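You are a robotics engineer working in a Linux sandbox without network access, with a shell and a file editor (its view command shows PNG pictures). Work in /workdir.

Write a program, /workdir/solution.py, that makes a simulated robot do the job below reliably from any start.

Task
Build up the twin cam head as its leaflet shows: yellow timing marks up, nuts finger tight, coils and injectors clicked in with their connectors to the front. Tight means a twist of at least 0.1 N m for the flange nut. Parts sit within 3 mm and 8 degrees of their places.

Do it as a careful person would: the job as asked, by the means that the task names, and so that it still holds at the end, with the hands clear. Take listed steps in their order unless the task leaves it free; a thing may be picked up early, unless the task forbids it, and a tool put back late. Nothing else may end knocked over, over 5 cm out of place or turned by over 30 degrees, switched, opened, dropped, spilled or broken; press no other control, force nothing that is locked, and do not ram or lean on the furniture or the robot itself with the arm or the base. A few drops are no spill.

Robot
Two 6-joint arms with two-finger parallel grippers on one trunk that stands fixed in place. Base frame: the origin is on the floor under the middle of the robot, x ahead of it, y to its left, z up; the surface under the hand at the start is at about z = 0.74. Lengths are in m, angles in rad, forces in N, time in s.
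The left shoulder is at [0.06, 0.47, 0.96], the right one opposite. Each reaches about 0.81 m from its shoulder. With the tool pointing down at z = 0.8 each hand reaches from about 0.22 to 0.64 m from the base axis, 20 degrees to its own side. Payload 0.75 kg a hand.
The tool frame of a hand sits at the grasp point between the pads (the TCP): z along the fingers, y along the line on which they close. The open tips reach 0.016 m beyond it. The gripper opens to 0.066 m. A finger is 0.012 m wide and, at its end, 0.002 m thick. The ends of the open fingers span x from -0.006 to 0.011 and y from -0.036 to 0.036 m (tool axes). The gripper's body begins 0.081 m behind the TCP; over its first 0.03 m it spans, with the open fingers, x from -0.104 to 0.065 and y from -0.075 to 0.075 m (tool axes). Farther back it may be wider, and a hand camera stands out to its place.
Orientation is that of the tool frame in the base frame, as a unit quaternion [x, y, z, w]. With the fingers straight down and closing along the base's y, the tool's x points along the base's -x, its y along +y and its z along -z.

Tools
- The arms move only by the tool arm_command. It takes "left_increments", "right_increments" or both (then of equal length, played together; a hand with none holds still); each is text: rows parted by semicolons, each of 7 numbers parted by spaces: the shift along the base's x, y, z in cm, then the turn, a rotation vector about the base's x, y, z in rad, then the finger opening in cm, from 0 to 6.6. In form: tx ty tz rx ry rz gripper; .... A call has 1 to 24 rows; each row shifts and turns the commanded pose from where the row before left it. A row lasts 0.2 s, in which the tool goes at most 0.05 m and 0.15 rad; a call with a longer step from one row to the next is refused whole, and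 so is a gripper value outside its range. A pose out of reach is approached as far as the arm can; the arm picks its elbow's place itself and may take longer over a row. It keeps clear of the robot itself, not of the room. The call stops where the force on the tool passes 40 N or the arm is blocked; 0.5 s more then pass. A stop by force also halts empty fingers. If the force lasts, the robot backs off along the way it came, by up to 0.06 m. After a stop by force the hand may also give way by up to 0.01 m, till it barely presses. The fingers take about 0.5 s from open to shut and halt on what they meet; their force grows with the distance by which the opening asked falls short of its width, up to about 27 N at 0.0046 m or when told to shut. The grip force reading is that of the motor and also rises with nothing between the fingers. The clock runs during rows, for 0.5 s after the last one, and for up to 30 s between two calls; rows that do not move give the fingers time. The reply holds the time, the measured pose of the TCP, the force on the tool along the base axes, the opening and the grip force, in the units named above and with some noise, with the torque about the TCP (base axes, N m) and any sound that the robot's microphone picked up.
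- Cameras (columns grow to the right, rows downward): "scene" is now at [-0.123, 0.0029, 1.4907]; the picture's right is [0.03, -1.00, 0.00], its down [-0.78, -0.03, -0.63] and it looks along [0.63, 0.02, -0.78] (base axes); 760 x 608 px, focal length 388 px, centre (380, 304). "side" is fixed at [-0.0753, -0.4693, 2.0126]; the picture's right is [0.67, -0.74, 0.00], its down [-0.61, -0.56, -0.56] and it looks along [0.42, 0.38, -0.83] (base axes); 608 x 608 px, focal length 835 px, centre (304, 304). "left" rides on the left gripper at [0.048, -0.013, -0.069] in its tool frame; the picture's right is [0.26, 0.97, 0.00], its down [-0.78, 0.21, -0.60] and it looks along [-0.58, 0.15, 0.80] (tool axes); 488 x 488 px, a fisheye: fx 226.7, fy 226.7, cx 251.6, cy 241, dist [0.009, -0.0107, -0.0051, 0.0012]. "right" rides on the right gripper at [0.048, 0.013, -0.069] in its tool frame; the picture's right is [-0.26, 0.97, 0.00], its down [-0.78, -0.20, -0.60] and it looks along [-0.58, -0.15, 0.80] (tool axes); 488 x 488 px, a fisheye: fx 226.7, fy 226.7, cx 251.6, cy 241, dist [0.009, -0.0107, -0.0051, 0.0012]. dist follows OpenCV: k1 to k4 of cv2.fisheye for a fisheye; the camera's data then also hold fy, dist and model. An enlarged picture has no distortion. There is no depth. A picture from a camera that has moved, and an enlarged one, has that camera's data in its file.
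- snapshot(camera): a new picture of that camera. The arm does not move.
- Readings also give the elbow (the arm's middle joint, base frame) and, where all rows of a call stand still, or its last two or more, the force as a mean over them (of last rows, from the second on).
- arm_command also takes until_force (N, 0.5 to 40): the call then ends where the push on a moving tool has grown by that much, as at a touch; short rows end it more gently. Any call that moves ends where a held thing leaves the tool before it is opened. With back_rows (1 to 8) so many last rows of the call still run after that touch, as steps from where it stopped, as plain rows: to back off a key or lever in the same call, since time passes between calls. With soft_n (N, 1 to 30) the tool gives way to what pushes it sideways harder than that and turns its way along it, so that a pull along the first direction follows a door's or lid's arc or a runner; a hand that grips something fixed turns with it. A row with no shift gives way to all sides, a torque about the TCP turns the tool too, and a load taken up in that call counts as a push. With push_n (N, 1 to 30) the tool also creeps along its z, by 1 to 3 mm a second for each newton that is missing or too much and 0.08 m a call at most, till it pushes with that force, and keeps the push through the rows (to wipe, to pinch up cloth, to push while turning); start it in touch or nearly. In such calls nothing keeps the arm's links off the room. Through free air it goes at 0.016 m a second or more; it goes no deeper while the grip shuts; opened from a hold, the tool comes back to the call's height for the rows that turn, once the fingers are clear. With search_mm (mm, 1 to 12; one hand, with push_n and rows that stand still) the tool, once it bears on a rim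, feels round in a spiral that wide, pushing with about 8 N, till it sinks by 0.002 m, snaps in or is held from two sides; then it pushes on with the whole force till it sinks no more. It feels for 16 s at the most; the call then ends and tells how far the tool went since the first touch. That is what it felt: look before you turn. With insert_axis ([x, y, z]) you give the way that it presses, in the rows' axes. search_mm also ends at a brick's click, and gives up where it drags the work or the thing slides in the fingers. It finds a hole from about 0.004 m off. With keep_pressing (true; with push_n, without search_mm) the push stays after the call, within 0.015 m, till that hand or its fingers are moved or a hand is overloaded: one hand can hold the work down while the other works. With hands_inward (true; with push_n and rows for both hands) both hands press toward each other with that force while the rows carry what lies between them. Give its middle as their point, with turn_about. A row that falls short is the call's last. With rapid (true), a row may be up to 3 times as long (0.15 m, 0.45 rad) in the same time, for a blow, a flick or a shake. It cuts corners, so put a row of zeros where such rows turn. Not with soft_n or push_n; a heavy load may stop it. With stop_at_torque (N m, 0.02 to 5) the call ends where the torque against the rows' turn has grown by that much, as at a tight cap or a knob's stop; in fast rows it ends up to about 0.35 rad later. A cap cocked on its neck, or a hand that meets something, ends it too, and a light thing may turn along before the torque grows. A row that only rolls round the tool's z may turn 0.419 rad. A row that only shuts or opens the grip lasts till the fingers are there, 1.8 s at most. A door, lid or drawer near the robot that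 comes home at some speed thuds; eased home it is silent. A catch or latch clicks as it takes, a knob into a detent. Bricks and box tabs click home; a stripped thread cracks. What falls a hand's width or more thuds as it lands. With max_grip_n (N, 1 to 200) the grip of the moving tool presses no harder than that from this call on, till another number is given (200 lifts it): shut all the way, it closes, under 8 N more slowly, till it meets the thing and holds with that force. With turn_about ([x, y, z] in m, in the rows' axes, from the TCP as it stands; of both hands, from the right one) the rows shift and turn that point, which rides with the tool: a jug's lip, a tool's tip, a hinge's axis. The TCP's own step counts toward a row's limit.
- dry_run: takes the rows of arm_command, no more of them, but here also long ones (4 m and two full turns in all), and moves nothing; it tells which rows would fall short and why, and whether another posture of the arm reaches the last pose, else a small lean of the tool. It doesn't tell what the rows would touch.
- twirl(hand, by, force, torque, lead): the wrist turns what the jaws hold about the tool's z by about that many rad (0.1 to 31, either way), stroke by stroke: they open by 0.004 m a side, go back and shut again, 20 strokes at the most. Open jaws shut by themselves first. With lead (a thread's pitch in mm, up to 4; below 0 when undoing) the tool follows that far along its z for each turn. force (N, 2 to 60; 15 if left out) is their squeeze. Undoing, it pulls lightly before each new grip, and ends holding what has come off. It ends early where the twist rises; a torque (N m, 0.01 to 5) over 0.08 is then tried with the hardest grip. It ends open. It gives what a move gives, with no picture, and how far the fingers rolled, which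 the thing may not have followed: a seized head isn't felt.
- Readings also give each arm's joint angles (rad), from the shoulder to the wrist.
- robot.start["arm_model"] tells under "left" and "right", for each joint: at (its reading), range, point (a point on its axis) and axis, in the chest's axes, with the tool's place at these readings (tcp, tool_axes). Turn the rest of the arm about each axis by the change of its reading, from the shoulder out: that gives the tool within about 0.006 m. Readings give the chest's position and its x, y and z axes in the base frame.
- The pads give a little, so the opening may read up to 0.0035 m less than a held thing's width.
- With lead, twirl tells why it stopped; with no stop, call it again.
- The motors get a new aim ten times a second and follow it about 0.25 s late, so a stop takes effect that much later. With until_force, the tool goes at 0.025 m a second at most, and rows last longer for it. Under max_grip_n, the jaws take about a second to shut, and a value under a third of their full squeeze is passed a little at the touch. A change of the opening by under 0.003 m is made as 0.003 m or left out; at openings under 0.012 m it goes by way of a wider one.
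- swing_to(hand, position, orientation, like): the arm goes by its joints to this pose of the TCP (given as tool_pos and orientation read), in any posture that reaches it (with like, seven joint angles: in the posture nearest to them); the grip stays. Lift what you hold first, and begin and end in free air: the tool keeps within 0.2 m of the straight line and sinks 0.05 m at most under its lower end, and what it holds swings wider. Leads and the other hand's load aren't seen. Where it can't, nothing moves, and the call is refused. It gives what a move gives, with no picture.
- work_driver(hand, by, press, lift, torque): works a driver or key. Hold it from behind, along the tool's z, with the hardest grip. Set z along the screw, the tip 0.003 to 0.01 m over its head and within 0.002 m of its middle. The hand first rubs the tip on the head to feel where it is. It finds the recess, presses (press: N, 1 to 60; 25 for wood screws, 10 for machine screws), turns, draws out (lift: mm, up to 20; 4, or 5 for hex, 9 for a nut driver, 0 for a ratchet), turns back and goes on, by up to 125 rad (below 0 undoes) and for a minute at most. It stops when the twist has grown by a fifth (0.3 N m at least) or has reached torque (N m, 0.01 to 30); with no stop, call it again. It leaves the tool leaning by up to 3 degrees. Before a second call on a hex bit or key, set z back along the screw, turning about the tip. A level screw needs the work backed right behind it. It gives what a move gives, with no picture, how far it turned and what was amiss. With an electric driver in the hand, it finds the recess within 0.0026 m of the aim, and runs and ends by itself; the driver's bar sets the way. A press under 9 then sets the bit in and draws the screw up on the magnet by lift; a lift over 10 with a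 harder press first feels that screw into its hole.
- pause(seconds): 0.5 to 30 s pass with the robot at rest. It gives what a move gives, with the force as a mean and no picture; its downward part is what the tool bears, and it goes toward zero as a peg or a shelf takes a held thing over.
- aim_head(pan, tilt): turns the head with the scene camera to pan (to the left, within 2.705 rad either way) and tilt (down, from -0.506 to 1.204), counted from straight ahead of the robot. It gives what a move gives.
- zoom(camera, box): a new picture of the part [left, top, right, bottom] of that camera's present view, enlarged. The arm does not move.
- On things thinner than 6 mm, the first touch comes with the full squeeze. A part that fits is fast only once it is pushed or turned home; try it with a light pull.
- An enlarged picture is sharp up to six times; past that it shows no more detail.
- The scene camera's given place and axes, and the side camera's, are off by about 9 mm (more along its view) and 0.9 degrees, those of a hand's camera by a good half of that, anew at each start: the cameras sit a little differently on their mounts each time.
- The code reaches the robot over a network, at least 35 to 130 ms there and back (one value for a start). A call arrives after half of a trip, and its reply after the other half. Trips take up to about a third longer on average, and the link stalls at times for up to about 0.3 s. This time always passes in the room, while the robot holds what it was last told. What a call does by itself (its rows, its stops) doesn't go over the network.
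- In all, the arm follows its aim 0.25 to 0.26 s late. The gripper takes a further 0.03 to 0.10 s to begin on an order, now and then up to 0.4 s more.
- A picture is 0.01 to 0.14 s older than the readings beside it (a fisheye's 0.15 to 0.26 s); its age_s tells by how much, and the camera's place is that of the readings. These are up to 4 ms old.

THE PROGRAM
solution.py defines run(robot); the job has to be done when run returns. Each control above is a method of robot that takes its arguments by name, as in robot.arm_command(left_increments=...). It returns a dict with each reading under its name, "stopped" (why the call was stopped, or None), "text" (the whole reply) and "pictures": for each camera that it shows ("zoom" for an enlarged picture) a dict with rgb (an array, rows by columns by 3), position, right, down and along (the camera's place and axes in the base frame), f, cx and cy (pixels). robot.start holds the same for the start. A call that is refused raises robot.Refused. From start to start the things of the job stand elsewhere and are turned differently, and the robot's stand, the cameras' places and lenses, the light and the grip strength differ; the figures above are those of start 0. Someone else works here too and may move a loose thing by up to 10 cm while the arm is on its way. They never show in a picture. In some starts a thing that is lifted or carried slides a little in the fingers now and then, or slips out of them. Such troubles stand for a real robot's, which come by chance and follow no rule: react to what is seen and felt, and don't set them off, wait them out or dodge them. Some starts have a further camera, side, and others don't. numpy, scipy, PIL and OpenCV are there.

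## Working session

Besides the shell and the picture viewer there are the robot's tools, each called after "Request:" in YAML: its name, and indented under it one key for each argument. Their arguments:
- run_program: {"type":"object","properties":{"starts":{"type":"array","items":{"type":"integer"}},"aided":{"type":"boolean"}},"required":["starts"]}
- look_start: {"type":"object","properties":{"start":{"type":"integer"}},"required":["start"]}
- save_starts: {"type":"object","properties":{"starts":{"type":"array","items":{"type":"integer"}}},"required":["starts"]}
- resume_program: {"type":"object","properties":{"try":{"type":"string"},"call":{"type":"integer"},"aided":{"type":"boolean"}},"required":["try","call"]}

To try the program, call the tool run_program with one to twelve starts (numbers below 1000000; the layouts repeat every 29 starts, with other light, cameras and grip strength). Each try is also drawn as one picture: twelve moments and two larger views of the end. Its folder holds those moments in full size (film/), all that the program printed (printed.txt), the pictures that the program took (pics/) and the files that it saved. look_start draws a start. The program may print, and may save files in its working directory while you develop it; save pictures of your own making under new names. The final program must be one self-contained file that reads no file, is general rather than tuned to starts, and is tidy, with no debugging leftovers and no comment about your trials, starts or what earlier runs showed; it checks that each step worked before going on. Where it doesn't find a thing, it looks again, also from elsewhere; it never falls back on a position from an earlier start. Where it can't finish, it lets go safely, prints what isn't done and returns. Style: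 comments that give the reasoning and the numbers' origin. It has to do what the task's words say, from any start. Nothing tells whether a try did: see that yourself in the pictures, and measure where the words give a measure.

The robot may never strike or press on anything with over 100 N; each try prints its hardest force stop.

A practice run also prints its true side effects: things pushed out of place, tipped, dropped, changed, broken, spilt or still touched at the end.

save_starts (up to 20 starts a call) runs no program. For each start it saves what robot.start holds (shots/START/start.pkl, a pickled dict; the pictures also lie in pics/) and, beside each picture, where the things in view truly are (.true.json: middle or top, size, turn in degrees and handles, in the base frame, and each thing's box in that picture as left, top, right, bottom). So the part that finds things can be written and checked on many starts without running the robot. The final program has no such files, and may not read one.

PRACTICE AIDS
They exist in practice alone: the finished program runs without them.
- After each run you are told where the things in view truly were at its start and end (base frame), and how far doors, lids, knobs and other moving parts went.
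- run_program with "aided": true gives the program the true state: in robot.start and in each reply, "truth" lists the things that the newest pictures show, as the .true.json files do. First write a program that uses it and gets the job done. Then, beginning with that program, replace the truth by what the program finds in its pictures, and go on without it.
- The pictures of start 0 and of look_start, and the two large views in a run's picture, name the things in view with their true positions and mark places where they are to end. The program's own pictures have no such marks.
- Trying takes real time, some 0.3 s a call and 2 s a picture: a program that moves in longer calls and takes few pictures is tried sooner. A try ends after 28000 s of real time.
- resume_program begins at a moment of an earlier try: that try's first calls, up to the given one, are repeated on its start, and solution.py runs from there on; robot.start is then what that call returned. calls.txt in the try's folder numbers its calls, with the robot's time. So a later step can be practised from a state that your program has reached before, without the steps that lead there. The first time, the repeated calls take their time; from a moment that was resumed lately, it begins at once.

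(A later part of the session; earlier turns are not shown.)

Request:
run_program:
  starts: [87,88,89,90,91,92,93,94,99,100,101,30]
  aided: true

```text
start 87: the program ran to its end; ended at 78 s after 49 calls; force stops 0; side effects: none; picture: runs/064_start87/film.png
truly, at the start (base frame, m): bucket tappet middle [0.525, 0.325, 0.755], turned -90.0 degrees; bucket tappet middle [0.525, 0.377, 0.755], turned -90.0 degrees; bucket tappet middle [0.525, 0.429, 0.755], turned -90.0 degrees; bucket tappet middle [0.525, 0.481, 0.755], turned -90.0 degrees; bucket tappet middle [0.581, 0.325, 0.755], turned -90.0 degrees; bucket tappet middle [0.581, 0.377, 0.755], turned -90.0 degrees; bucket tappet middle [0.581, 0.429, 0.755], turned -90.0 degrees; bucket tappet middle [0.581, 0.481, 0.755], turned -90.0 degrees; blue banded camshaft middle [0.619, -0.18, 0.773], turned -90.0 degrees; red banded camshaft middle [0.683, -0.18, 0.773], turned -90.0 degrees; bearing bridge middle [0.46, -0.063, 0.749], turned -8.0 degrees; bearing bridge middle [0.545, -0.1, 0.749], turned 2.0 degrees; flange nut middle [0.435, -0.249, 0.746], turned -79.0 degrees; flange nut middle [0.452, -0.297, 0.746], turned -50.0 degrees; flange nut middle [0.5, -0.233, 0.746], turned -56.0 degrees; flange nut middle [0.385, -0.308, 0.746], turned -127.0 degrees
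truly, at the end (base frame, m): bucket tappet middle [0.525, 0.325, 0.755], turned -90.0 degrees; bucket tappet middle [0.525, 0.377, 0.755], turned -90.0 degrees; bucket tappet middle [0.525, 0.429, 0.755], turned -90.0 degrees; bucket tappet middle [0.525, 0.481, 0.755], turned -90.0 degrees; bucket tappet middle [0.581, 0.325, 0.755], turned -90.0 degrees; bucket tappet middle [0.581, 0.377, 0.755], turned -90.0 degrees; bucket tappet middle [0.581, 0.429, 0.755], turned -90.0 degrees; bucket tappet middle [0.581, 0.481, 0.755], turned -90.0 degrees; blue banded camshaft middle [0.619, -0.18, 0.773], turned -90.0 degrees; red banded camshaft middle [0.683, -0.18, 0.773], turned -90.0 degrees; bearing bridge middle [0.46, -0.063, 0.749], turned -8.0 degrees; bearing bridge middle [0.545, -0.1, 0.749], turned 2.0 degrees; flange nut middle [0.435, -0.249, 0.746], turned -79.0 degrees; flange nut middle [0.452, -0.297, 0.746], turned -50.0 degrees; flange nut middle [0.5, -0.233, 0.746], turned -56.0 degrees; flange nut middle [0.385, -0.308, 0.746], turned -127.0 degrees
Traceback (most recent call last):
  File "solution.py", line 2560, in run
    try: experiment(Logged(robot))
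         ~~~~~~~~~~^^^^^^^^^^^^^^^
  File "solution.py", line 2538, in experiment
    c=Job(robot); c.survey(); c.calibrate(); checkpoint(c,'cal'); whole(c)
                              ~~~~~~~~~~~^^
  File "solution.py", line 2245, in calibrate
    raise Trouble(f"the {arm.side} camera does not show the kit")
<run_path>.Trouble: the right camera does not show the kit

start 88: the simulator could not run this start; take another

start 89: the simulator could not run this start; take another

start 90: the simulator could not run this start; take another

start 91: the program ran to its end; ended at 2792 s after 1453 calls; force stops 0; side effects: none; picture: runs/064_start91/film.png
truly, at the start (base frame, m): bucket tappet middle [0.525, 0.325, 0.755], turned -90.0 degrees; bucket tappet middle [0.525, 0.377, 0.755], turned -90.0 degrees; bucket tappet middle [0.525, 0.429, 0.755], turned -90.0 degrees; bucket tappet middle [0.525, 0.481, 0.755], turned -90.0 degrees; bucket tappet middle [0.581, 0.325, 0.755], turned -90.0 degrees; bucket tappet middle [0.581, 0.377, 0.755], turned -90.0 degrees; bucket tappet middle [0.581, 0.429, 0.755], turned -90.0 degrees; bucket tappet middle [0.581, 0.481, 0.755], turned -90.0 degrees; blue banded camshaft middle [0.619, -0.18, 0.773], turned -90.0 degrees; red banded camshaft middle [0.683, -0.18, 0.773], turned -90.0 degrees; bearing bridge middle [0.447, -0.023, 0.749], turned -8.0 degrees; bearing bridge middle [0.55, -0.105, 0.749], turned 0.0 degrees; flange nut middle [0.454, -0.212, 0.746], turned -63.0 degrees; flange nut middle [0.563, -0.345, 0.746], turned -70.0 degrees; flange nut middle [0.47, -0.273, 0.746], turned -112.0 degrees; flange nut middle [0.561, -0.29, 0.746], turned -56.0 degrees
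truly, at the end (base frame, m): bucket tappet middle [0.55, 0.063, 0.823], turned -88.0 degrees; bucket tappet middle [0.55, 0.099, 0.823], turned -175.0 degrees; bucket tappet middle [0.55, 0.151, 0.823], turned -119.0 degrees; bucket tappet middle [0.55, 0.187, 0.823], turned -165.0 degrees; bucket tappet middle [0.64, 0.063, 0.823], turned -90.0 degrees; bucket tappet middle [0.64, 0.099, 0.823], turned -179.0 degrees; bucket tappet middle [0.64, 0.151, 0.823], turned -74.0 degrees; bucket tappet middle [0.64, 0.187, 0.823], turned -120.0 degrees; blue banded camshaft middle [0.55, 0.129, 0.85], turned -90.0 degrees; red banded camshaft middle [0.64, 0.13, 0.85], turned -90.0 degrees; bearing bridge middle [0.596, 0.03, 0.859], turned 90.0 degrees; bearing bridge middle [0.595, 0.22, 0.859], turned 90.0 degrees; flange nut middle [0.665, 0.03, 0.875], turned 102.0 degrees; flange nut middle [0.525, 0.22, 0.875], turned 49.0 degrees; flange nut middle [0.525, 0.03, 0.875], turned 31.0 degrees; flange nut middle [0.665, 0.22, 0.875], turned 122.0 degrees
ALL DONE []

start 92: the program ran to its end; ended at 2763 s after 1537 calls; force stops 1, the hardest at 40 N; side effects: none; picture: runs/064_start92/film.png
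truly, at the start (base frame, m): bucket tappet middle [0.525, 0.325, 0.755], turned -90.0 degrees; bucket tappet middle [0.525, 0.377, 0.755], turned -90.0 degrees; bucket tappet middle [0.525, 0.429, 0.755], turned -90.0 degrees; bucket tappet middle [0.525, 0.481, 0.755], turned -90.0 degrees; bucket tappet middle [0.581, 0.325, 0.755], turned -90.0 degrees; bucket tappet middle [0.581, 0.377, 0.755], turned -90.0 degrees; bucket tappet middle [0.581, 0.429, 0.755], turned -90.0 degrees; bucket tappet middle [0.581, 0.481, 0.755], turned -90.0 degrees; blue banded camshaft middle [0.619, -0.18, 0.773], turned -90.0 degrees; red banded camshaft middle [0.683, -0.18, 0.773], turned -90.0 degrees; bearing bridge middle [0.45, -0.068, 0.749], turned 0.0 degrees; bearing bridge middle [0.516, -0.11, 0.749], turned -16.0 degrees; flange nut middle [0.553, -0.219, 0.746], turned -112.0 degrees; flange nut middle [0.507, -0.339, 0.746], turned -104.0 degrees; flange nut middle [0.41, -0.129, 0.746], turned -71.0 degrees; flange nut middle [0.501, -0.219, 0.746], turned -52.0 degrees
truly, at the end (base frame, m): bucket tappet middle [0.55, 0.063, 0.823], turned -89.0 degrees; bucket tappet middle [0.55, 0.099, 0.823], turned -166.0 degrees; bucket tappet middle [0.55, 0.151, 0.823], turned -120.0 degrees; bucket tappet middle [0.55, 0.187, 0.823], turned -165.0 degrees; bucket tappet middle [0.64, 0.063, 0.823], turned -90.0 degrees; bucket tappet middle [0.64, 0.099, 0.823], turned 179.0 degrees; bucket tappet middle [0.64, 0.151, 0.823], turned -75.0 degrees; bucket tappet middle [0.64, 0.187, 0.823], turned -136.0 degrees; blue banded camshaft middle [0.55, 0.13, 0.85], turned -90.0 degrees; red banded camshaft middle [0.64, 0.13, 0.85], turned -90.0 degrees; bearing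 bridge middle [0.596, 0.03, 0.859], turned 90.0 degrees; bearing bridge middle [0.595, 0.22, 0.859], turned 90.0 degrees; flange nut middle [0.525, 0.22, 0.875], turned -12.0 degrees; flange nut middle [0.665, 0.22, 0.875], turned 0.0 degrees; flange nut middle [0.665, 0.03, 0.875], turned 107.0 degrees; flange nut middle [0.525, 0.03, 0.875], turned -29.0 degrees
ALL DONE []

start 93: the simulator could not run this start; take another

start 94: the program ran to its end; ended at 2946 s after 1542 calls; force stops 0; side effects: none; picture: runs/064_start94/film.png
truly, at the start (base frame, m): bucket tappet middle [0.525, 0.325, 0.755], turned -90.0 degrees; bucket tappet middle [0.525, 0.377, 0.755], turned -90.0 degrees; bucket tappet middle [0.525, 0.429, 0.755], turned -90.0 degrees; bucket tappet middle [0.525, 0.481, 0.755], turned -90.0 degrees; bucket tappet middle [0.581, 0.325, 0.755], turned -90.0 degrees; bucket tappet middle [0.581, 0.377, 0.755], turned -90.0 degrees; bucket tappet middle [0.581, 0.429, 0.755], turned -90.0 degrees; bucket tappet middle [0.581, 0.481, 0.755], turned -90.0 degrees; blue banded camshaft middle [0.619, -0.18, 0.773], turned -90.0 degrees; red banded camshaft middle [0.683, -0.18, 0.773], turned -90.0 degrees; bearing bridge middle [0.436, -0.138, 0.749], turned 5.0 degrees; bearing bridge middle [0.496, -0.115, 0.749], turned -11.0 degrees; flange nut middle [0.559, -0.261, 0.746], turned -110.0 degrees; flange nut middle [0.557, -0.314, 0.746], turned -115.0 degrees; flange nut middle [0.463, -0.278, 0.746], turned -112.0 degrees; flange nut middle [0.407, -0.303, 0.746], turned -55.0 degrees
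truly, at the end (base frame, m): bucket tappet middle [0.55, 0.063, 0.823], turned -89.0 degrees; bucket tappet middle [0.55, 0.099, 0.823], turned -164.0 degrees; bucket tappet middle [0.55, 0.151, 0.823], turned -120.0 degrees; bucket tappet middle [0.55, 0.187, 0.823], turned 145.0 degrees; bucket tappet middle [0.64, 0.063, 0.823], turned -89.0 degrees; bucket tappet middle [0.64, 0.099, 0.823], turned -105.0 degrees; bucket tappet middle [0.64, 0.151, 0.823], turned -149.0 degrees; bucket tappet middle [0.64, 0.187, 0.823], turned -104.0 degrees; blue banded camshaft middle [0.55, 0.13, 0.85], turned -90.0 degrees; red banded camshaft middle [0.64, 0.131, 0.85], turned -90.0 degrees; bearing bridge middle [0.596, 0.03, 0.859], turned 90.0 degrees; bearing bridge middle [0.595, 0.22, 0.859], turned 90.0 degrees; flange nut middle [0.525, 0.22, 0.875], turned -11.0 degrees; flange nut middle [0.665, 0.22, 0.875], turned 62.0 degrees; flange nut middle [0.525, 0.03, 0.875], turned -85.0 degrees; flange nut middle [0.665, 0.03, 0.875], turned 108.0 degrees
ALL DONE []

start 99: the program ran to its end; ended at 2863 s after 1453 calls; force stops 0; side effects: none; picture: runs/064_start99/film.png
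truly, at the start (base frame, m): bucket tappet middle [0.525, 0.325, 0.755], turned -90.0 degrees; bucket tappet middle [0.525, 0.377, 0.755], turned -90.0 degrees; bucket tappet middle [0.525, 0.429, 0.755], turned -90.0 degrees; bucket tappet middle [0.525, 0.481, 0.755], turned -90.0 degrees; bucket tappet middle [0.581, 0.325, 0.755], turned -90.0 degrees; bucket tappet middle [0.581, 0.377, 0.755], turned -90.0 degrees; bucket tappet middle [0.581, 0.429, 0.755], turned -90.0 degrees; bucket tappet middle [0.581, 0.481, 0.755], turned -90.0 degrees; blue banded camshaft middle [0.619, -0.18, 0.773], turned -90.0 degrees; red banded camshaft middle [0.683, -0.18, 0.773], turned -90.0 degrees; bearing bridge middle [0.425, -0.09, 0.749], turned -20.0 degrees; bearing bridge middle [0.503, -0.091, 0.749], turned 12.0 degrees; flange nut middle [0.446, -0.215, 0.746], turned -101.0 degrees; flange nut middle [0.509, -0.339, 0.746], turned -91.0 degrees; flange nut middle [0.546, -0.233, 0.746], turned -93.0 degrees; flange nut middle [0.472, -0.282, 0.746], turned -96.0 degrees
truly, at the end (base frame, m): bucket tappet middle [0.55, 0.063, 0.823], turned -86.0 degrees; bucket tappet middle [0.55, 0.099, 0.823], turned -164.0 degrees; bucket tappet middle [0.55, 0.151, 0.823], turned -118.0 degrees; bucket tappet middle [0.55, 0.187, 0.823], turned -166.0 degrees; bucket tappet middle [0.64, 0.063, 0.823], turned -89.0 degrees; bucket tappet middle [0.64, 0.099, 0.823], turned -178.0 degrees; bucket tappet middle [0.64, 0.151, 0.823], turned -150.0 degrees; bucket tappet middle [0.64, 0.187, 0.823], turned -121.0 degrees; blue banded camshaft middle [0.55, 0.131, 0.85], turned -90.0 degrees; red banded camshaft middle [0.64, 0.13, 0.85], turned -90.0 degrees;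 bearing bridge middle [0.595, 0.03, 0.859], turned 90.0 degrees; bearing bridge middle [0.595, 0.22, 0.859], turned 90.0 degrees; flange nut middle [0.665, 0.03, 0.875], turned 48.0 degrees; flange nut middle [0.665, 0.22, 0.875], turned 110.0 degrees; flange nut middle [0.525, 0.22, 0.875], turned 49.0 degrees; flange nut middle [0.525, 0.03, 0.875], turned -87.0 degrees
ALL DONE []

start 100: the program ran to its end; ended at 3086 s after 1592 calls; force stops 0; side effects: none; picture: runs/064_start100/film.png
truly, at the start (base frame, m): bucket tappet middle [0.525, 0.325, 0.755], turned -90.0 degrees; bucket tappet middle [0.525, 0.377, 0.755], turned -90.0 degrees; bucket tappet middle [0.525, 0.429, 0.755], turned -90.0 degrees; bucket tappet middle [0.525, 0.481, 0.755], turned -90.0 degrees; bucket tappet middle [0.581, 0.325, 0.755], turned -90.0 degrees; bucket tappet middle [0.581, 0.377, 0.755], turned -90.0 degrees; bucket tappet middle [0.581, 0.429, 0.755], turned -90.0 degrees; bucket tappet middle [0.581, 0.481, 0.755], turned -90.0 degrees; blue banded camshaft middle [0.619, -0.18, 0.773], turned -90.0 degrees; red banded camshaft middle [0.683, -0.18, 0.773], turned -90.0 degrees; bearing bridge middle [0.552, -0.146, 0.749], turned -6.0 degrees; bearing bridge middle [0.457, -0.151, 0.749], turned -27.0 degrees; flange nut middle [0.544, -0.257, 0.746], turned -103.0 degrees; flange nut middle [0.557, -0.293, 0.746], turned -97.0 degrees; flange nut middle [0.47, -0.274, 0.746], turned -99.0 degrees; flange nut middle [0.509, -0.293, 0.746], turned -98.0 degrees
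truly, at the end (base frame, m): bucket tappet middle [0.55, 0.063, 0.823], turned -91.0 degrees; bucket tappet middle [0.55, 0.099, 0.823], turned -165.0 degrees; bucket tappet middle [0.55, 0.151, 0.823], turned -119.0 degrees; bucket tappet middle [0.55, 0.187, 0.823], turned -164.0 degrees; bucket tappet middle [0.64, 0.063, 0.823], turned -91.0 degrees; bucket tappet middle [0.64, 0.099, 0.823], turned -179.0 degrees; bucket tappet middle [0.64, 0.151, 0.823], turned -74.0 degrees; bucket tappet middle [0.64, 0.187, 0.823], turned -90.0 degrees; blue banded camshaft middle [0.55, 0.131, 0.85], turned -90.0 degrees; red banded camshaft middle [0.64, 0.131, 0.85], turned -90.0 degrees; bearing bridge middle [0.595, 0.22, 0.859], turned 90.0 degrees; bearing bridge middle [0.596, 0.03, 0.859], turned 90.0 degrees; flange nut middle [0.665, 0.22, 0.875], turned -58.0 degrees; flange nut middle [0.525, 0.22, 0.875], turned 51.0 degrees; flange nut middle [0.665, 0.03, 0.875], turned 50.0 degrees; flange nut middle [0.525, 0.03, 0.875], turned 95.0 degrees
ALL DONE []

start 101: the program ran to its end; ended at 2606 s after 1349 calls; force stops 0; side effects: none; picture: runs/064_start101/film.png
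truly, at the start (base frame, m): bucket tappet middle [0.525, 0.325, 0.755], turned -90.0 degrees; bucket tappet middle [0.525, 0.377, 0.755], turned -90.0 degrees; bucket tappet middle [0.525, 0.429, 0.755], turned -90.0 degrees; bucket tappet middle [0.525, 0.481, 0.755], turned -90.0 degrees; bucket tappet middle [0.581, 0.325, 0.755], turned -90.0 degrees; bucket tappet middle [0.581, 0.377, 0.755], turned -90.0 degrees; bucket tappet middle [0.581, 0.429, 0.755], turned -90.0 degrees; bucket tappet middle [0.581, 0.481, 0.755], turned -90.0 degrees; blue banded camshaft middle [0.619, -0.18, 0.773], turned -90.0 degrees; red banded camshaft middle [0.683, -0.18, 0.773], turned -90.0 degrees; bearing bridge middle [0.559, -0.142, 0.749], turned 0.0 degrees; bearing bridge middle [0.457, -0.108, 0.749], turned 17.0 degrees; flange nut middle [0.435, -0.214, 0.746], turned -124.0 degrees; flange nut middle [0.543, -0.339, 0.746], turned -113.0 degrees; flange nut middle [0.521, -0.195, 0.746], turned -88.0 degrees; flange nut middle [0.442, -0.267, 0.746], turned -94.0 degrees
truly, at the end (base frame, m): bucket tappet middle [0.55, 0.063, 0.823], turned -90.0 degrees; bucket tappet middle [0.55, 0.099, 0.823], turned -165.0 degrees; bucket tappet middle [0.55, 0.151, 0.823], turned -121.0 degrees; bucket tappet middle [0.55, 0.187, 0.823], turned -164.0 degrees; bucket tappet middle [0.64, 0.063, 0.823], turned -89.0 degrees; bucket tappet middle [0.64, 0.099, 0.823], turned -178.0 degrees; bucket tappet middle [0.64, 0.151, 0.823], turned -74.0 degrees; bucket tappet middle [0.64, 0.187, 0.823], turned -135.0 degrees; blue banded camshaft middle [0.55, 0.13, 0.85], turned -90.0 degrees; red banded camshaft middle [0.64, 0.13, 0.85], turned -90.0 degrees; bearing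 bridge middle [0.595, 0.22, 0.859], turned 90.0 degrees; bearing bridge middle [0.596, 0.03, 0.859], turned 90.0 degrees; flange nut middle [0.665, 0.03, 0.875], turned 49.0 degrees; flange nut middle [0.525, 0.22, 0.875], turned -13.0 degrees; flange nut middle [0.665, 0.22, 0.875], turned 61.0 degrees; flange nut middle [0.525, 0.03, 0.875], turned -87.0 degrees
ALL DONE []

start 30: the program ran to its end; ended at 2882 s after 1471 calls; force stops 0; side effects: none; picture: runs/064_start30/film.png
truly, at the start (base frame, m): bucket tappet middle [0.525, 0.325, 0.755], turned -90.0 degrees; bucket tappet middle [0.525, 0.377, 0.755], turned -90.0 degrees; bucket tappet middle [0.525, 0.429, 0.755], turned -90.0 degrees; bucket tappet middle [0.525, 0.481, 0.755], turned -90.0 degrees; bucket tappet middle [0.581, 0.325, 0.755], turned -90.0 degrees; bucket tappet middle [0.581, 0.377, 0.755], turned -90.0 degrees; bucket tappet middle [0.581, 0.429, 0.755], turned -90.0 degrees; bucket tappet middle [0.581, 0.481, 0.755], turned -90.0 degrees; blue banded camshaft middle [0.619, -0.18, 0.773], turned -90.0 degrees; red banded camshaft middle [0.683, -0.18, 0.773], turned -90.0 degrees; bearing bridge middle [0.557, -0.137, 0.749], turned 0.0 degrees; bearing bridge middle [0.431, -0.155, 0.749], turned -35.0 degrees; flange nut middle [0.543, -0.244, 0.746], turned -82.0 degrees; flange nut middle [0.621, -0.342, 0.746], turned -93.0 degrees; flange nut middle [0.541, -0.296, 0.746], turned -99.0 degrees; flange nut middle [0.37, -0.285, 0.746], turned -67.0 degrees
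truly, at the end (base frame, m): bucket tappet middle [0.55, 0.063, 0.823], turned -136.0 degrees; bucket tappet middle [0.55, 0.099, 0.823], turned -166.0 degrees; bucket tappet middle [0.55, 0.151, 0.823], turned -120.0 degrees; bucket tappet middle [0.55, 0.187, 0.823], turned -164.0 degrees; bucket tappet middle [0.64, 0.063, 0.823], turned -90.0 degrees; bucket tappet middle [0.64, 0.099, 0.823], turned -176.0 degrees; bucket tappet middle [0.64, 0.151, 0.823], turned -150.0 degrees; bucket tappet middle [0.64, 0.187, 0.823], turned -120.0 degrees; blue banded camshaft middle [0.55, 0.13, 0.85], turned -90.0 degrees; red banded camshaft middle [0.64, 0.13, 0.85], turned -90.0 degrees; bearing bridge middle [0.595, 0.22, 0.859], turned 90.0 degrees; bearing bridge middle [0.596, 0.03, 0.859], turned 90.0 degrees; flange nut middle [0.665, 0.22, 0.875], turned 126.0 degrees; flange nut middle [0.525, 0.22, 0.875], turned 48.0 degrees; flange nut middle [0.525, 0.03, 0.875], turned 94.0 degrees; flange nut middle [0.665, 0.03, 0.875], turned 110.0 degrees
ALL DONE []
```

```bash
cd /workdir; df -h . | tail -1; du -sh runs/064_*; for s in 88 89 90 93; do ls runs/064_start$s 2>/dev/null | wc -l; tail -2 runs/064_start$s/log.txt 2>/dev/null| cut -c1-150; done; cat runs/064_start87/log.txt | cut -c1-150; cat src/f_look.py
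```

```text
/dev/vda        252G   67G   15G  82% /
893M	runs/064_start100
833M	runs/064_start101
934M	runs/064_start30
16M	runs/064_start87
622M	runs/064_start88
384M	runs/064_start89
550M	runs/064_start90
838M	runs/064_start91
875M	runs/064_start92
373M	runs/064_start93
915M	runs/064_start94
918M	runs/064_start99
147
   press 8 [-0.39  0.85 -0.44 -0.12  0.29  0.03] [ 1.8 -0.7 11.6] 
   press 13 [-1.72  0.54 -1.53  0.18  0.48 -0.09] [ 2.3 -3.6 16.1] snap
93
  grip 12.2 [ 0.2   0.76  0.21 -0.18 -0.4  -0.27] 32.7
  lifted [ 1.11  0.81 23.98 -0.12 -0.51 -0.24] [ 4.2 -4.4 -5.3] t 1264.9 call 779
144
   height 0.00 seen 0.22 yaw -33 0 (array([-0.,  0.,  7.]), 0, -3.0)
  stroke 45 w 12.6 h 0.0 t 2435.1 back [0.58 1.12 0.74]
87
 grasp nut left merit -1.03 tool [ 0.56  0.   -0.83] [4.53 0.   6.74]
 grasp nut right merit 0.95 tool [ 0.  0. -1.] [0.  0.  5.5]
level head 0.83 [585.55 129.   740.     0.     0.     0.73]
level tray 0.86 [540.66 405.61 740.    -0.    -0.     0.65]
level stand 0.86 [644.79 406.73 740.    -0.    -0.     0.69]
level cradle 0.87 [ 645.68 -181.86  740.     -0.      0.      0.66]
found bridge [ 544.46 -100.34  740.      0.     -0.    -88.12]
found bridge [459.64 -63.85 740.    -0.    -0.    82.44]
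found nut [ 452.17 -297.93  740.     -0.     -0.    -18.44]
found nut [ 499.7  -233.15  740.     -0.     -0.    -18.42]
found nut [ 434.77 -249.47  740.     -0.     -0.     13.76]
found nut [ 383.83 -306.99  740.     -0.     -0.     15.74]
band 138.14026 244.28764
band 231.0711 155.11485
   seam [839.  258.4] [ 79.  258.4] 951.0 951.0 [760 608]
sight 0.78 [-9.78  0.32  0.32 -1.03  0.    0.9 ]
sight 0.81 [ 0.46  1.01  1.3   0.35 -0.22  0.24]
sight 0.8 [ 0.02  0.05 -0.07  0.17 -0.15  0.22]
sight 0.63 [ -45.53  -16.69 -241.77   -4.84   30.71   23.74]
sight None [ 0.01  0.01  0.09  0.   -0.01  0.  ]
sight None [0. 0. 0. 0. 0. 0.]
sight None [0. 0. 0. 0. 0. 0.]
sight None [ 0.04 -0.06 -0.01 -0.   -0.   -0.02]
sight None [ 0.02 -0.06 -0.01 -0.04 -0.02  0.01]


def find_camera_mount(arm):
    """Find the hand's camera from how it sees its own fingers at three openings."""
    shots = []
    for opening in (66, 40, 20):
        arm.grip(opening)
        picture = arm.robot.zoom(camera=arm.side, box=[130, 130, 370, 370])["pictures"]["zoom"]
        shots.append((View(picture, arm.camera), [Body("finger", f.T, f.shape, arm.hand) for f in arm.fingers]))
    # The given place of the camera lies some 5 mm too near the fingertips, and up to 10 mm off that.
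    steps = [shift(*s) for s in itertools.product(np.arange(-12, 12.1, 1.5), np.arange(-12, 12.1, 1.5), range(-8, 19, 2))]
    motions = arm.hand.T @ np.array(steps) @ inv(arm.hand.T)
    best = steps[np.argmax(sum(sweep(view, fingers, motions, 4) for view, fingers in shots))]
    arm.camera.T = inv(best) @ arm.camera.T
    fit = Fit(dict(shots), None, {arm.camera: [3, 3, 3] + [0.5 * DEG] * 3}, doubts=(10, 8, 6, 4, 3, 2, 1.5, 1, 1))
    return fit


def sight(arm, marks, view):
    """Find the hand from its camera's view of things whose places are known."""
    believed, doubt = arm.hand.T, arm.calibration.doubt(arm.q)
    obstacles = arm.fingers + [arm.held] * bool(arm.held)
    if Fit([view], marks, {}, obstacles, (1,)).votes()[1] < 60:     # too little of them is in view
        return None
    spread = np.sqrt(np.trace(doubt[:3, :3]))
    for widen in (1, 2, 4):
        arm.hand.T = believed
        if spread * widen > 1.8:
            cast_about([view], marks, arm.hand, doubt * widen ** 2, obstacles, tries=3000 + widen)
        fit = Fit([view], marks, {arm.hand: doubt * (3 * widen) ** 2}, obstacles, (5, 4, 3, 2, 1.5, 1, 1), {arm.hand: believed})
        if fit.quality() > 0.55:
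            return fit
    arm.hand.T = believed
    return None


def likeliest(view, part, doubts, obstacles):
    """Fit a part to a hand's picture.  Where it shows poorly, other guesses get their chance: a wider
    search, other turns of a hexagon, other distances of a held part.  Returns the winning guess and its doubts."""
    guesses, spreads = [(part.T, doubts), (part.T, 9 * doubts)], np.sqrt(np.diag(doubts))
    if spreads[5] > 0.2:
        guesses[1:] = [(part.T @ turn(angle * DEG * Z), doubts) for angle in (-20, 20)]
    if part.parent and spreads[0] > 0.5:
        ray = unit(apply(part.T, part.middle) - view.camera.T[:3, 3])
        guesses += [(shift(*ray * far) @ part.T, doubts) for far in (-3, 3, -6, 6)]
    best = (-1.0,)
    for k, (T, spread) in enumerate(guesses):
        part.T = T
        cast_about([view], [part], part, spread, obstacles, blurs=(6, 4, 2), tries=1200)
        quality = Fit([view], [part], {part: spread}, obstacles, (4, 3, 2, 1.5, 1), {part: T}).quality()
        log('   guess', k, '%.2f' % quality)
        best = max(best, (quality - 0.06 * (k > 0), part.T, T, spread), key=lambda b: b[0])
        if quality > 0.7:
            break
    part.T = best[1]
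    return best[2:]
```

```bash
cd /workdir && free -m; cat /sys/fs/cgroup/memory.events /sys/fs/cgroup/memory.max /sys/fs/cgroup/memory.peak 2>/dev/null; dmesg 2>/dev/null | tail -5; for s in 87 88 89 90 91 92 93 94 99 100 101 30; do echo $s $(ls -ltr --time-style=+%H:%M:%S runs/064_start$s | awk 'NR==2{print $6} END{print $6,$7}') $(ls -l --time-style=+%H:%M:%S runs/064_start$s/log.txt | awk '{print $6}'); done; ls runs/064_start89 | grep -v "^v0\|^ck_"; cat runs/064_start89/printed.txt; ps aux --sort=-rss | head -5
```

```text
               total        used        free      shared  buff/cache   available
Mem:            3984         364        3607          13         260        3620
Swap:              0           0           0
87 00:00:00 03:59:11 film 03:59:03
88 03:57:02 05:11:51 pics 05:11:40
89 03:56:37 04:22:46 log.txt 04:22:46
90 03:56:07 05:11:51 pics 05:11:48
91 00:00:00 05:27:38 film 05:26:43
92 00:00:00 05:27:06 film 05:26:10
93 03:56:07 04:52:53 log.txt 04:52:53
94 00:00:00 05:29:05 film 05:28:10
99 00:00:00 05:28:03 film 05:27:07
100 00:00:00 05:30:56 film 05:29:56
101 00:00:00 05:24:32 film 05:23:43
30 00:00:00 05:27:32 film 05:26:34
log.txt
pics
printed.txt
site743.pkl
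solution.py
USER       PID %CPU %MEM    VSZ   RSS TTY      STAT START   TIME COMMAND
root         1  0.9  0.3  65928 13992 ?        S<Ll Jan03   4:53 /process_api --firecracker-init --addr 0.0.0.0:2024 --max-ws-buffer-size 32768 --block-local-connections --log-vsock-port 5002 --control-vsock-port 5001 --listen-vsock-port 2024 --tcp-readiness-only --auth-required
agent     4133  0.0  0.1   7112  4236 ?        R    05:35   0:00 ps aux --sort=-rss
agent     5368  0.0  0.0   6056  3500 ?        Ss   Jan03   0:00 bash /dev/fd/3
```

```bash
cd /workdir && cat replay.py | head -50; sed -n 70,122p src/g_survey.py; sed -n 1,75p src/b_vision.py; head -20 src/a_geom.py
```

```text
"""Replays a try's recorded replies."""
import pickle,cv2,numpy as np,os
class Replay:
    def __init__(s,run,n=0):
        s.dir=f'/workdir/runs/{run}'; s.L={d['n']:d for d in pickle.load(open(s.dir+'/log.pkl','rb'))[1:]}; s.first=min(s.L)-1; s.n=n
        fs=sorted((f for f in os.listdir(s.dir+'/pics') if f.endswith('png') and not f.startswith('000_')),key=lambda f:int(f.split('_')[0])); ks=[n for n in sorted(s.L) if s.L[n]['pictures']]; s.F=dict(zip(ks[::-1],fs[::-1]))
        s.start={'truth':1}; s.Refused=Exception; s.strict=True
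    def __getattr__(s,name):
        if name.startswith('_'): raise AttributeError(name)
        def call(**kw):
            s.n+=1; d=dict(s.L[s.n]); assert d['call']==name,(s.n,d['call'],name)
            if s.strict and name=='arm_command': assert all(len(d['kw'].get(k,''))//12==len(v)//12 for k,v in kw.items() if k.endswith('ments')),(s.n,kw,d['kw'])
            d['pictures']={k:dict(p,rgb=cv2.imread(f'{s.dir}/pics/{s.F[s.n]}')[...,::-1].copy()) for k,p in d['pictures'].items()}
            return d
        return call
    tried, best = [], (0.0, first.T)
    for _, first.T in sorted((c for plan in plans for c in plan.candidates(bodies, rests, 16 * count)), key=lambda c: -c[0]):
        points = skin(first)
        middle = points.mean(0)
        if (len(tried) < count and allowed(middle) and all(np.linalg.norm(middle - p) > 6 for p in tried)
                and not hidden(middle[None], views[0].camera.T[:3, 3], others)[0] and clearance(points, others, 0, bench=False) > -2.5):
            tried.append(middle)
            search = (7, 5, 3, 2, 1.5, 1, 1) if up > 5 else (4, 2.5, 1.5, 1, 1)
            quality = Fit(views, bodies, {first: level_doubts(first.T, max(3, up), 0.1, up)}, others, search).quality()
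            best = max(best, (quality, first.T), key=lambda trial: trial[0])
    first.T = best[1]
    return best[0]


class Scene:
    """The head's camera.  Its given place is some mm and a degree off, till the kit has put that right."""

    DOUBTS = [9, 9, 12] + [0.9 * DEG] * 3

    def __init__(self, robot, pan, tilt, higher):
        self.robot = robot
        robot.aim_head(pan=pan, tilt=tilt)
        picture = robot.snapshot(camera="scene")["pictures"]["scene"]
        self.given = camera_pose(picture)
        self.camera = Body("scene camera", shift(z=higher) @ self.given)
        self.wide = View(picture, self.camera)

    def view(self, middle, reach):
        """An enlarged picture that reaches so far to either side of that point."""
        middle = np.array(middle, float)
        ends = self.wide.project(middle + np.outer((-reach, reach), Y))
        return zoom(self.robot, "scene", self.wide, self.wide.project(middle), np.clip(np.ptp(ends[:, 0]), 110, 600))

    def tiles(self):
        """Three pictures of all the bench that the hands reach, with the points that they are centred on."""
        return [(self.view((520, y, BENCH + 30), 300), (520, y)) for y in (380, 0, -380)]

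    def overview(self):
        """All that bench in one view, of two pictures side by side."""
        middle = self.wide.project(np.array((480, 70, BENCH))).round()
        left, right = (zoom(self.robot, "scene", self.wide, middle + (side, 0), 250) for side in (-125, 125))
        log('   seam', left.centre, right.centre, left.f, right.f, left.size)
        return View({"rgb": np.hstack([left.rgb, right.rgb]), "f": left.f, "cx": left.centre[0], "cy": left.centre[1]}, self.camera)

    def level(self, views, fixtures, bodies):
        """Correct the camera, and the fixtures with it, so that these stand flat on the bench."""
        for fixture in fixtures:
            flat = pose((*fixture.T[:2, 3], BENCH), rot(yaw_of(fixture.T) * Z))
            if len(fixtures) == 1:
                self.camera.T = flat @ inv(fixture.T) @ self.camera.T
            fixture.T = flat
        free = {self.camera: self.DOUBTS} | dict.fromkeys(fixtures, [30, 30, 0, 0, 0, 0.1])
        return Fit(views, bodies, free, doubts=(7, 5, 3, 2, 1.5, 1, 1), ties={self.camera: self.given}).quality()


# ---------------------------------------------------------------- shapes and their fit to pictures

class Shape:
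    """What a camera sees of a rigid thing: points on its sharp edges, points on the axes of
    its round faces (whose outline depends on the view) and convex solids that hide edges."""

    def __init__(self, spacing=3.0):
        self.spacing = spacing
        self.rows = []      # point, direction, length that it stands for, radius of a round face
        self.solids = []    # per solid: outward normals and offsets, middle, radius
        self.corners = []   # of all the solids

    def line(self, a, b, radius=0.0):
        a, b = np.array(a, float), np.array(b, float)
        length = np.linalg.norm(b - a)
        n = max(2, int(round(length / self.spacing)))
        for s in (np.arange(n) + 0.5) / n:
            for r in ((radius, -radius) if radius else (0.0,)):
                self.rows.append(np.r_[a + s * (b - a), unit(b - a), length / n, r])

    def outline(self, corners, closed=True):
        corners = list(corners)
        for a, b in zip(corners, corners[1:] + corners[:closed]):
            self.line(a, b)

    def circle(self, middle, radius, axis=Z, arc=(0, 2 * np.pi)):
        u, v = plane_axes(axis)
        span = arc[1] - arc[0]
        n = max(int(span * 2.5), int(round(span * radius / self.spacing)), 2)
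        for a in arc[0] + span * (np.arange(n) + 0.5) / n:
            self.rows.append(np.r_[middle + radius * (np.cos(a) * u + np.sin(a) * v),
                                   np.cos(a) * v - np.sin(a) * u, span * radius / n, 0])

    def solid(self, ring_a, ring_b):
        """The convex body between two rings of corners, a little shrunk so that it doesn't
        hide its own visible edges."""
        a, b = np.array(ring_a, float), np.array(ring_b, float)
        corners = np.vstack([a, b])
        middle = corners.mean(0)
        self.corners.extend(corners)
        normals = unit(np.vstack([np.cross(np.roll(a, -1, 0) - a, b - a),
                                  np.cross(a[1] - a[0], a[2] - a[0]), np.cross(b[1] - b[0], b[2] - b[0])]))
        normals *= np.sign(np.sum(normals * (np.vstack([a, a[0], b[0]]) - middle), 1))[:, None]
        self.solids.append((normals, (corners @ normals.T).max(0) - 0.3, middle,
                            np.linalg.norm(corners - middle, axis=1).max()))

    def prism(self, ring, along, edges=True):
        ring = np.array(ring, float)
        self.solid(ring, ring + along)
        if edges:
            self.outline(ring)
            self.outline(ring + along)
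            for p in ring:
                self.line(p, p + along)

    def box(self, xs, ys, zs, edges=True):
        self.prism(rectangle(xs, ys, zs[0]), Z * (zs[1] - zs[0]), edges)

    def slab(self, xs, ys, zs, corner):
        """A box whose upright edges are rounded: only the rim of its top is sharp."""
        for side in (0, 1):
            self.line((xs[side], ys[0] + corner, zs[1]), (xs[side], ys[1] - corner, zs[1]))
            self.line((xs[0] + corner, ys[side], zs[1]), (xs[1] - corner, ys[side], zs[1]))
        self.box(xs, ys, zs, edges=False)

    def rod(self, a, b, radius, rims=(True, True), sides=True):
        a, b = np.array(a, float), np.array(b, float)
        axis = unit(b - a)
        self.prism(polygon(a, radius, 10, axis), b - a, edges=False)
        if sides:
            self.line(a, b, radius)
        for end, wanted in zip((a, b), rims):
            if wanted:
import copy
import itertools
from collections import namedtuple

import cv2
import numpy as np
from scipy.fft import fft2, ifft2
from scipy.linalg import block_diag
from scipy.ndimage import minimum_filter1d
from scipy.spatial.transform import Rotation

# Lengths are in mm and angles in rad throughout; the robot's metres and centimetres
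# appear only where it is called.  A pose is a 4 x 4 matrix.
DEG = np.pi / 180
X, Y, Z = np.eye(3)


def unit(v):
    v = np.asarray(v, float)
    return v / np.maximum(np.linalg.norm(v, axis=-1, keepdims=True), 1e-12)
```

```bash
cd /workdir && sed -n 80,361p src/b_vision.py; ls runs/064_start87/pics
```

```text
        return self


def plane_axes(axis):
    u = unit(np.cross(Y if abs(axis[1]) < 0.9 else Z, axis))
    return u, np.cross(axis, u)


def polygon(middle, radius, sides, axis=Z, start=0.0):
    u, v = plane_axes(axis)
    angles = start + 2 * np.pi * np.arange(sides)[:, None] / sides
    return middle + radius * (np.cos(angles) * u + np.sin(angles) * v)


def rectangle(xs, ys, z):
    return np.array([(xs[0], ys[0], z), (xs[1], ys[0], z), (xs[1], ys[1], z), (xs[0], ys[1], z)], float)


class Body:
    """A rigid thing, a hand or a camera, placed in its parent (or in the room)."""

    def __init__(self, name, T, shape=None, parent=None):
        self.name, self.T, self.shape, self.parent = name, T, shape, parent

    @property
    def world(self):
        return self.T if self.parent is None else self.parent.world @ self.T

    def rides_on(self, other):
        return self is other or (self.parent is not None and self.parent.rides_on(other))

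    def attach(self, parent):
        world = self.world
        self.parent, self.T = parent, world if parent is None else inv(parent.world) @ world


class View:
    """One picture, with the body of the camera that took it (x right, y down, z ahead)."""

    def __init__(self, picture, camera):
        self.camera = camera
        self.rgb = np.asarray(picture["rgb"])
        self.smooth = cv2.GaussianBlur(self.rgb.astype(np.float32), (0, 0), 0.7)
        self.f, self.centre = picture["f"], np.array([picture["cx"], picture["cy"]], float)
        self.dist = np.array(picture["dist"]) if picture.get("model") == "fisheye" else None
        self.size = np.array(self.rgb.shape[1::-1])
        self.fields = {}

    def field(self, blur):
        if blur not in self.fields:
            self.fields[blur] = edge_field(self.smooth, blur)
        return self.fields[blur]

    def bent(self, angle):
        return angle * (1 + sum(k * angle ** (2 * i + 2) for i, k in enumerate(self.dist)))

    def project(self, points):
        p = apply(inv(self.camera.world), points)
        if self.dist is None:
            flat = p[..., :2] / np.maximum(p[..., 2:], 1e-3)
        else:
            off = np.maximum(np.linalg.norm(p[..., :2], axis=-1, keepdims=True), 1e-9)
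            flat = p[..., :2] / off * self.bent(np.minimum(np.arctan2(off, p[..., 2:]), 1.5))
        return self.centre + self.f * flat - 0.5    # the given centre counts from the picture's corner

    def rays(self, pixels):
        flat = (np.asarray(pixels, float) + 0.5 - self.centre) / self.f
        ahead = np.ones(flat.shape[:-1] + (1,))
        if self.dist is not None:
            angle = seen = np.linalg.norm(flat, axis=-1, keepdims=True)
            for _ in range(6):
                angle = angle + seen - self.bent(angle)
            flat, ahead = unit(flat) * np.sin(angle), np.cos(angle)
        return unit(np.concatenate([flat, ahead], -1)) @ self.camera.world[:3, :3].T

    def on_level(self, pixels, z):
        """Where these pixels' rays meet the level plane at that height."""
        eye, rays = self.camera.world[:3, 3], self.rays(pixels)
        return eye + rays * (z - eye[2]) / np.minimum(rays[..., 2:], -1e-3)

    def contains(self, pixels, margin=3):
        inside = np.all((pixels > margin) & (pixels < self.size - 1 - margin), -1)
        if self.dist is not None:       # the fisheye's picture is round
            inside &= np.linalg.norm(pixels - self.centre, axis=-1) < 0.49 * self.size[0] - margin
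        return inside

    def colours(self, pixels):
        return sample(self.smooth, pixels)


def edge_field(image, blur):
    """Each pixel's edge direction as (cos, sin) of twice its angle, so that clutter sums to zero."""
    gx, gy = (cv2.Sobel(image, cv2.CV_32F, *order) / 8 for order in ((1, 0), (0, 1)))
    field = np.dstack([np.mean(gx * gx - gy * gy, 2), np.mean(2 * gx * gy, 2)])
    return cv2.GaussianBlur(field / (np.mean(gx * gx + gy * gy, 2, keepdims=True) + 30), (0, 0), blur)


def sample(image, pixels):
    flat = np.asarray(pixels, np.float32).reshape(-1, 2)
    padded = np.resize(flat, (len(flat) // 512 + 1, 512, 2))      # remap wants short sides
    found = cv2.remap(image, padded, None, cv2.INTER_LINEAR, borderMode=cv2.BORDER_REPLICATE)
    return found.reshape(padded.shape[0] * 512, -1)[:len(flat)].reshape(np.shape(pixels)[:-1] + (-1,))


def hidden(points, eye, bodies):
    """Which of these points some solid hides from the eye."""
    result = np.zeros(len(points), bool)
    for body in bodies:
        back = inv(body.world)
        start, local = apply(back, eye), apply(back, points)
        way = local - start
        towards = unit(way)
        for normals, offsets, middle, radius in body.shape.solids:
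            miss = np.sum((middle - start) ** 2) - (towards @ (middle - start)) ** 2
            near = np.flatnonzero((miss < radius ** 2) & ~result)
            if len(near):
                rate = way[near] @ normals.T
                cross = (offsets - normals @ start) / np.where(np.abs(rate) < 1e-9, 1e-9, rate)
                enter = np.maximum(np.where(rate < 0, cross, 0).max(1), 0)
                leave = np.minimum(np.where(rate < 0, 1, cross).min(1), 1)
                result[near] = enter < leave
    return result


def edge_points(body, view, rows):
    """The edge points of these rows of a shape, and their directions, in the room."""
    T = body.world
    points, directions = apply(T, rows[:, :3]), rows[:, 3:6] @ T[:3, :3].T
    if rows[:, 7].any():        # a round face's outline lies where the line of sight grazes it
        to_eye = view.camera.world[:3, 3] - points
        to_eye -= directions * np.sum(to_eye * directions, 1, keepdims=True)
        radius = rows[:, 7:8]
        sine = np.clip(radius / np.maximum(np.linalg.norm(to_eye, axis=1, keepdims=True), 1e-6), -1, 1)
        points = points + radius * (sine * unit(to_eye) + np.sqrt(1 - sine ** 2) * np.cross(directions, unit(to_eye)))
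    return points, directions


class Edges:
    """The edges of one body that one view should show, and where the picture has them."""

    def __init__(self, view, body, obstacles):
        self.view, self.body = view, body
        points, _ = edge_points(body, view, body.shape.rows)
        self.index = np.flatnonzero(view.contains(view.project(points)))
        self.index = self.index[~hidden(points[self.index], view.camera.world[:3, 3], obstacles)]
        self.rows = body.shape.rows[self.index]

    def place(self):
        self.points, directions = edge_points(self.body, self.view, self.rows)
        self.pixels = self.view.project(self.points)
        step = (self.view.project(self.points + 0.1 * directions) - self.pixels) / 0.1
        self.along = unit(step)
        self.across = self.along[:, ::-1] * (1, -1)
        # Points less than 5 px apart tell the same, so they share one vote.
        self.share = np.minimum(np.linalg.norm(step, axis=1) * self.rows[:, 6] / 5, 1)

    def contrast(self, reach):
        """The change of colour across each edge, at whole pixels out to the reach."""
        steps = np.arange(-reach - 1, reach + 2)[None, :, None, None]
        sides = np.array([-1.5, 0, 1.5])[None, None, :, None]
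        spots = self.pixels[:, None, None] + steps * self.across[:, None, None] + sides * self.along[:, None, None]
        profile = self.view.colours(spots).mean(2)
        return np.linalg.norm(profile[:, 2:] - profile[:, :-2], axis=2) / np.sqrt(3)

    def match(self, doubt):
        """Pair each point with the picture's clearest edge within about `doubt` pixels."""
        self.place()
        reach = int(2 * doubt) + 2
        c = self.contrast(reach)
        left, mid, right = c[:, :-2], c[:, 1:-1], c[:, 2:]
        offsets = np.arange(1 - reach, reach) + 0.5 * (left - right) / np.minimum(left - 2 * mid + right, -1e-6)
        strength = np.where((mid >= left) & (mid > right), np.clip((mid - 4) / 20, 0, 1), 0)   # grain reaches 4
        merit = strength * np.exp(-0.5 * np.minimum((offsets / doubt) ** 2, 50))
        best = (np.arange(len(c)), merit.argmax(1))
        self.offset = np.where(strength[best] > 0, offsets[best], 0)
        self.strength = strength[best]
        self.target = self.pixels + self.offset[:, None] * self.across

    def votes(self, within=1.0):
        """How much of the expected edge length was found in place, and how much was expected."""
        return np.sum(self.share * (self.strength > 0.15) * (np.abs(self.offset) < within)), np.sum(self.share)


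def as_covariance(doubts):
    doubts = np.array(doubts, float)
    return doubts if doubts.ndim == 2 else np.diag(np.maximum(doubts, 1e-5) ** 2)


class Fit:
    """Moves the free bodies till the edges of the seen bodies lie on those in the pictures.

    `free` maps a body to its six doubts (shifts along and turns about its own axes) or to their
    covariance, which also tie it to where it was believed to be.  `doubts` is the narrowing
    search in pixels.  With `seen` None, `views` maps each view to the bodies that it shows."""

    def __init__(self, views, seen, free, obstacles=(), doubts=(6, 4, 2.5, 1.5, 1, 1), ties=None):
        self.free = {body: np.linalg.inv(as_covariance(d)) for body, d in free.items()}
        self.ties = {body: body.T.copy() for body in free} | (ties or {})
        shown = views if seen is None else dict.fromkeys(views, seen)
        for i, doubt in enumerate(doubts):
            if i in (0, len(doubts) // 2):
                self.edges = [Edges(view, body, dict.fromkeys([*bodies, *obstacles]))
                              for view, bodies in shown.items() for body in bodies]
                self.edges = [e for e in self.edges if len(e.rows)]
            for e in self.edges:
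                e.match(doubt)
            for _ in range(2 if free else 0):
                self.step(doubt)
        for e in self.edges:
            e.match(1.0)

    def step(self, doubt):
        bodies = list(self.free)
        normal = block_diag(*self.free.values())
        pull = normal @ np.concatenate([to_six(inv(b.T) @ self.ties[b]) for b in bodies])
        for e in self.edges:
            points, _ = edge_points(e.body, e.view, e.rows)
            pixels = e.view.project(points)
            slope = np.stack([np.sum((e.view.project(points + 0.05 * axis) - pixels) * e.across, 1) / 0.05
                              for axis in np.eye(3)], 1)
            miss = np.sum((e.target - pixels) * e.across, 1)
            # An edge's points err together, hence a whole pixel of noise for each.
            weight = e.share * e.strength / (1 + (miss / (0.6 * doubt)) ** 2) / max(1.0, 0.5 * doubt) ** 2
            J = np.zeros((len(points), 6 * len(bodies)))
            for k, b in enumerate(bodies):
                sign = int(e.body.rides_on(b)) - int(e.view.camera.rides_on(b))
                if sign:
                    T = b.world
                    J[:, 6 * k:6 * k + 3] = sign * slope @ T[:3, :3]
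                    J[:, 6 * k + 3:6 * k + 6] = sign * np.cross(points - T[:3, 3], slope) @ T[:3, :3]
            normal += J.T @ (J * weight[:, None])
            pull += J.T @ (weight * miss)
        covariance = np.linalg.inv(normal)
        change = covariance @ pull
        self.covariance = {b: covariance[6 * k:6 * k + 6, 6 * k:6 * k + 6] for k, b in enumerate(bodies)}
        for k, b in enumerate(bodies):
            b.T = b.T @ from_six(change[6 * k:6 * k + 6])

    def votes(self, bodies=None, view=None):
        chosen = [e.votes() for e in self.edges
                  if (bodies is None or e.body in bodies) and view in (None, e.view)]
        return np.sum(chosen, 0) if chosen else np.zeros(2)

    def quality(self, bodies=None, view=None):
        """The share of the expected edges that the pictures show in place."""
        found, expected = self.votes(bodies, view)
        return found / (expected + 3)


def sweep(view, bodies, motions, blur, obstacles=()):
    """How well the picture shows the bodies after each of these small motions in the room."""
    edges = [e for e in (Edges(view, b, list(dict.fromkeys([*bodies, *obstacles]))) for b in bodies) if len(e.rows)]
    if not edges:
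        return np.zeros(len(motions))
    for e in edges:
        e.place()
    points, across, share = (np.concatenate([getattr(e, name) for e in edges]) for name in ("points", "across", "share"))
    # 300 points spread evenly along the edges are plenty for a coarse score.
    chosen = np.searchsorted(np.cumsum(share), (np.arange(300) + 0.5) / 300 * share.sum())
    points, (nx, ny) = points[chosen], across[chosen].T
    wanted = np.stack([nx * nx - ny * ny, 2 * nx * ny], 1)
    field, scores = view.field(blur), []
    for part in np.array_split(np.array(motions), len(motions) // 500 + 1):
        moved = points @ part[:, :3, :3].transpose(0, 2, 1) + part[:, None, :3, 3]
        scores.append(np.sum(sample(field, view.project(moved)) * wanted, 2).mean(1))
    return np.concatenate(scores)


def cast_about(views, bodies, mover, doubts, obstacles=(), blurs=(5, 3, 2), tries=2000):
    """Put a body or a camera's carrier in the best of many poses within its doubts.  Each round
    searches more narrowly round the winner of the last."""
    root = np.linalg.cholesky(as_covariance(doubts))
    random = np.random.default_rng(tries)
    for k, blur in enumerate(blurs):
        steps = random.normal(size=(tries >> k, 6)) @ root.T * 0.4 ** k
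        steps[0] = 0
        changes = np.tile(np.eye(4), (len(steps), 1, 1))
        changes[:, :3, :3], changes[:, :3, 3] = rot(steps[:, 3:]), steps[:, :3]
        motions = mover.world @ changes @ inv(mover.world)
        if views[0].camera.rides_on(mover):
            motions = np.linalg.inv(motions)
        mover.T = mover.T @ changes[np.argmax(sum(sweep(view, bodies, motions, blur, obstacles) for view in views))]
000_left.json
000_left.png
000_right.json
000_right.png
000_scene.json
000_scene.png
000_side.json
000_side.png
005_scene.json
005_scene.png
006_zoom.json
006_zoom.png
007_zoom.json
007_zoom.png
008_zoom.json
008_zoom.png
009_zoom.json
009_zoom.png
011_zoom.json
011_zoom.png
013_zoom.json
013_zoom.png
015_zoom.json
015_zoom.png
017_zoom.json
017_zoom.png
021_left.json
021_left.png
025_left.json
025_left.png
028_left.json
028_left.png
032_zoom.json
032_zoom.png
034_zoom.json
034_zoom.png
036_zoom.json
036_zoom.png
040_right.json
040_right.png
044_right.json
044_right.png
048_right.json
048_right.png
052_right.json
052_right.png
056_right.json
056_right.png
060_right.json
060_right.png
```

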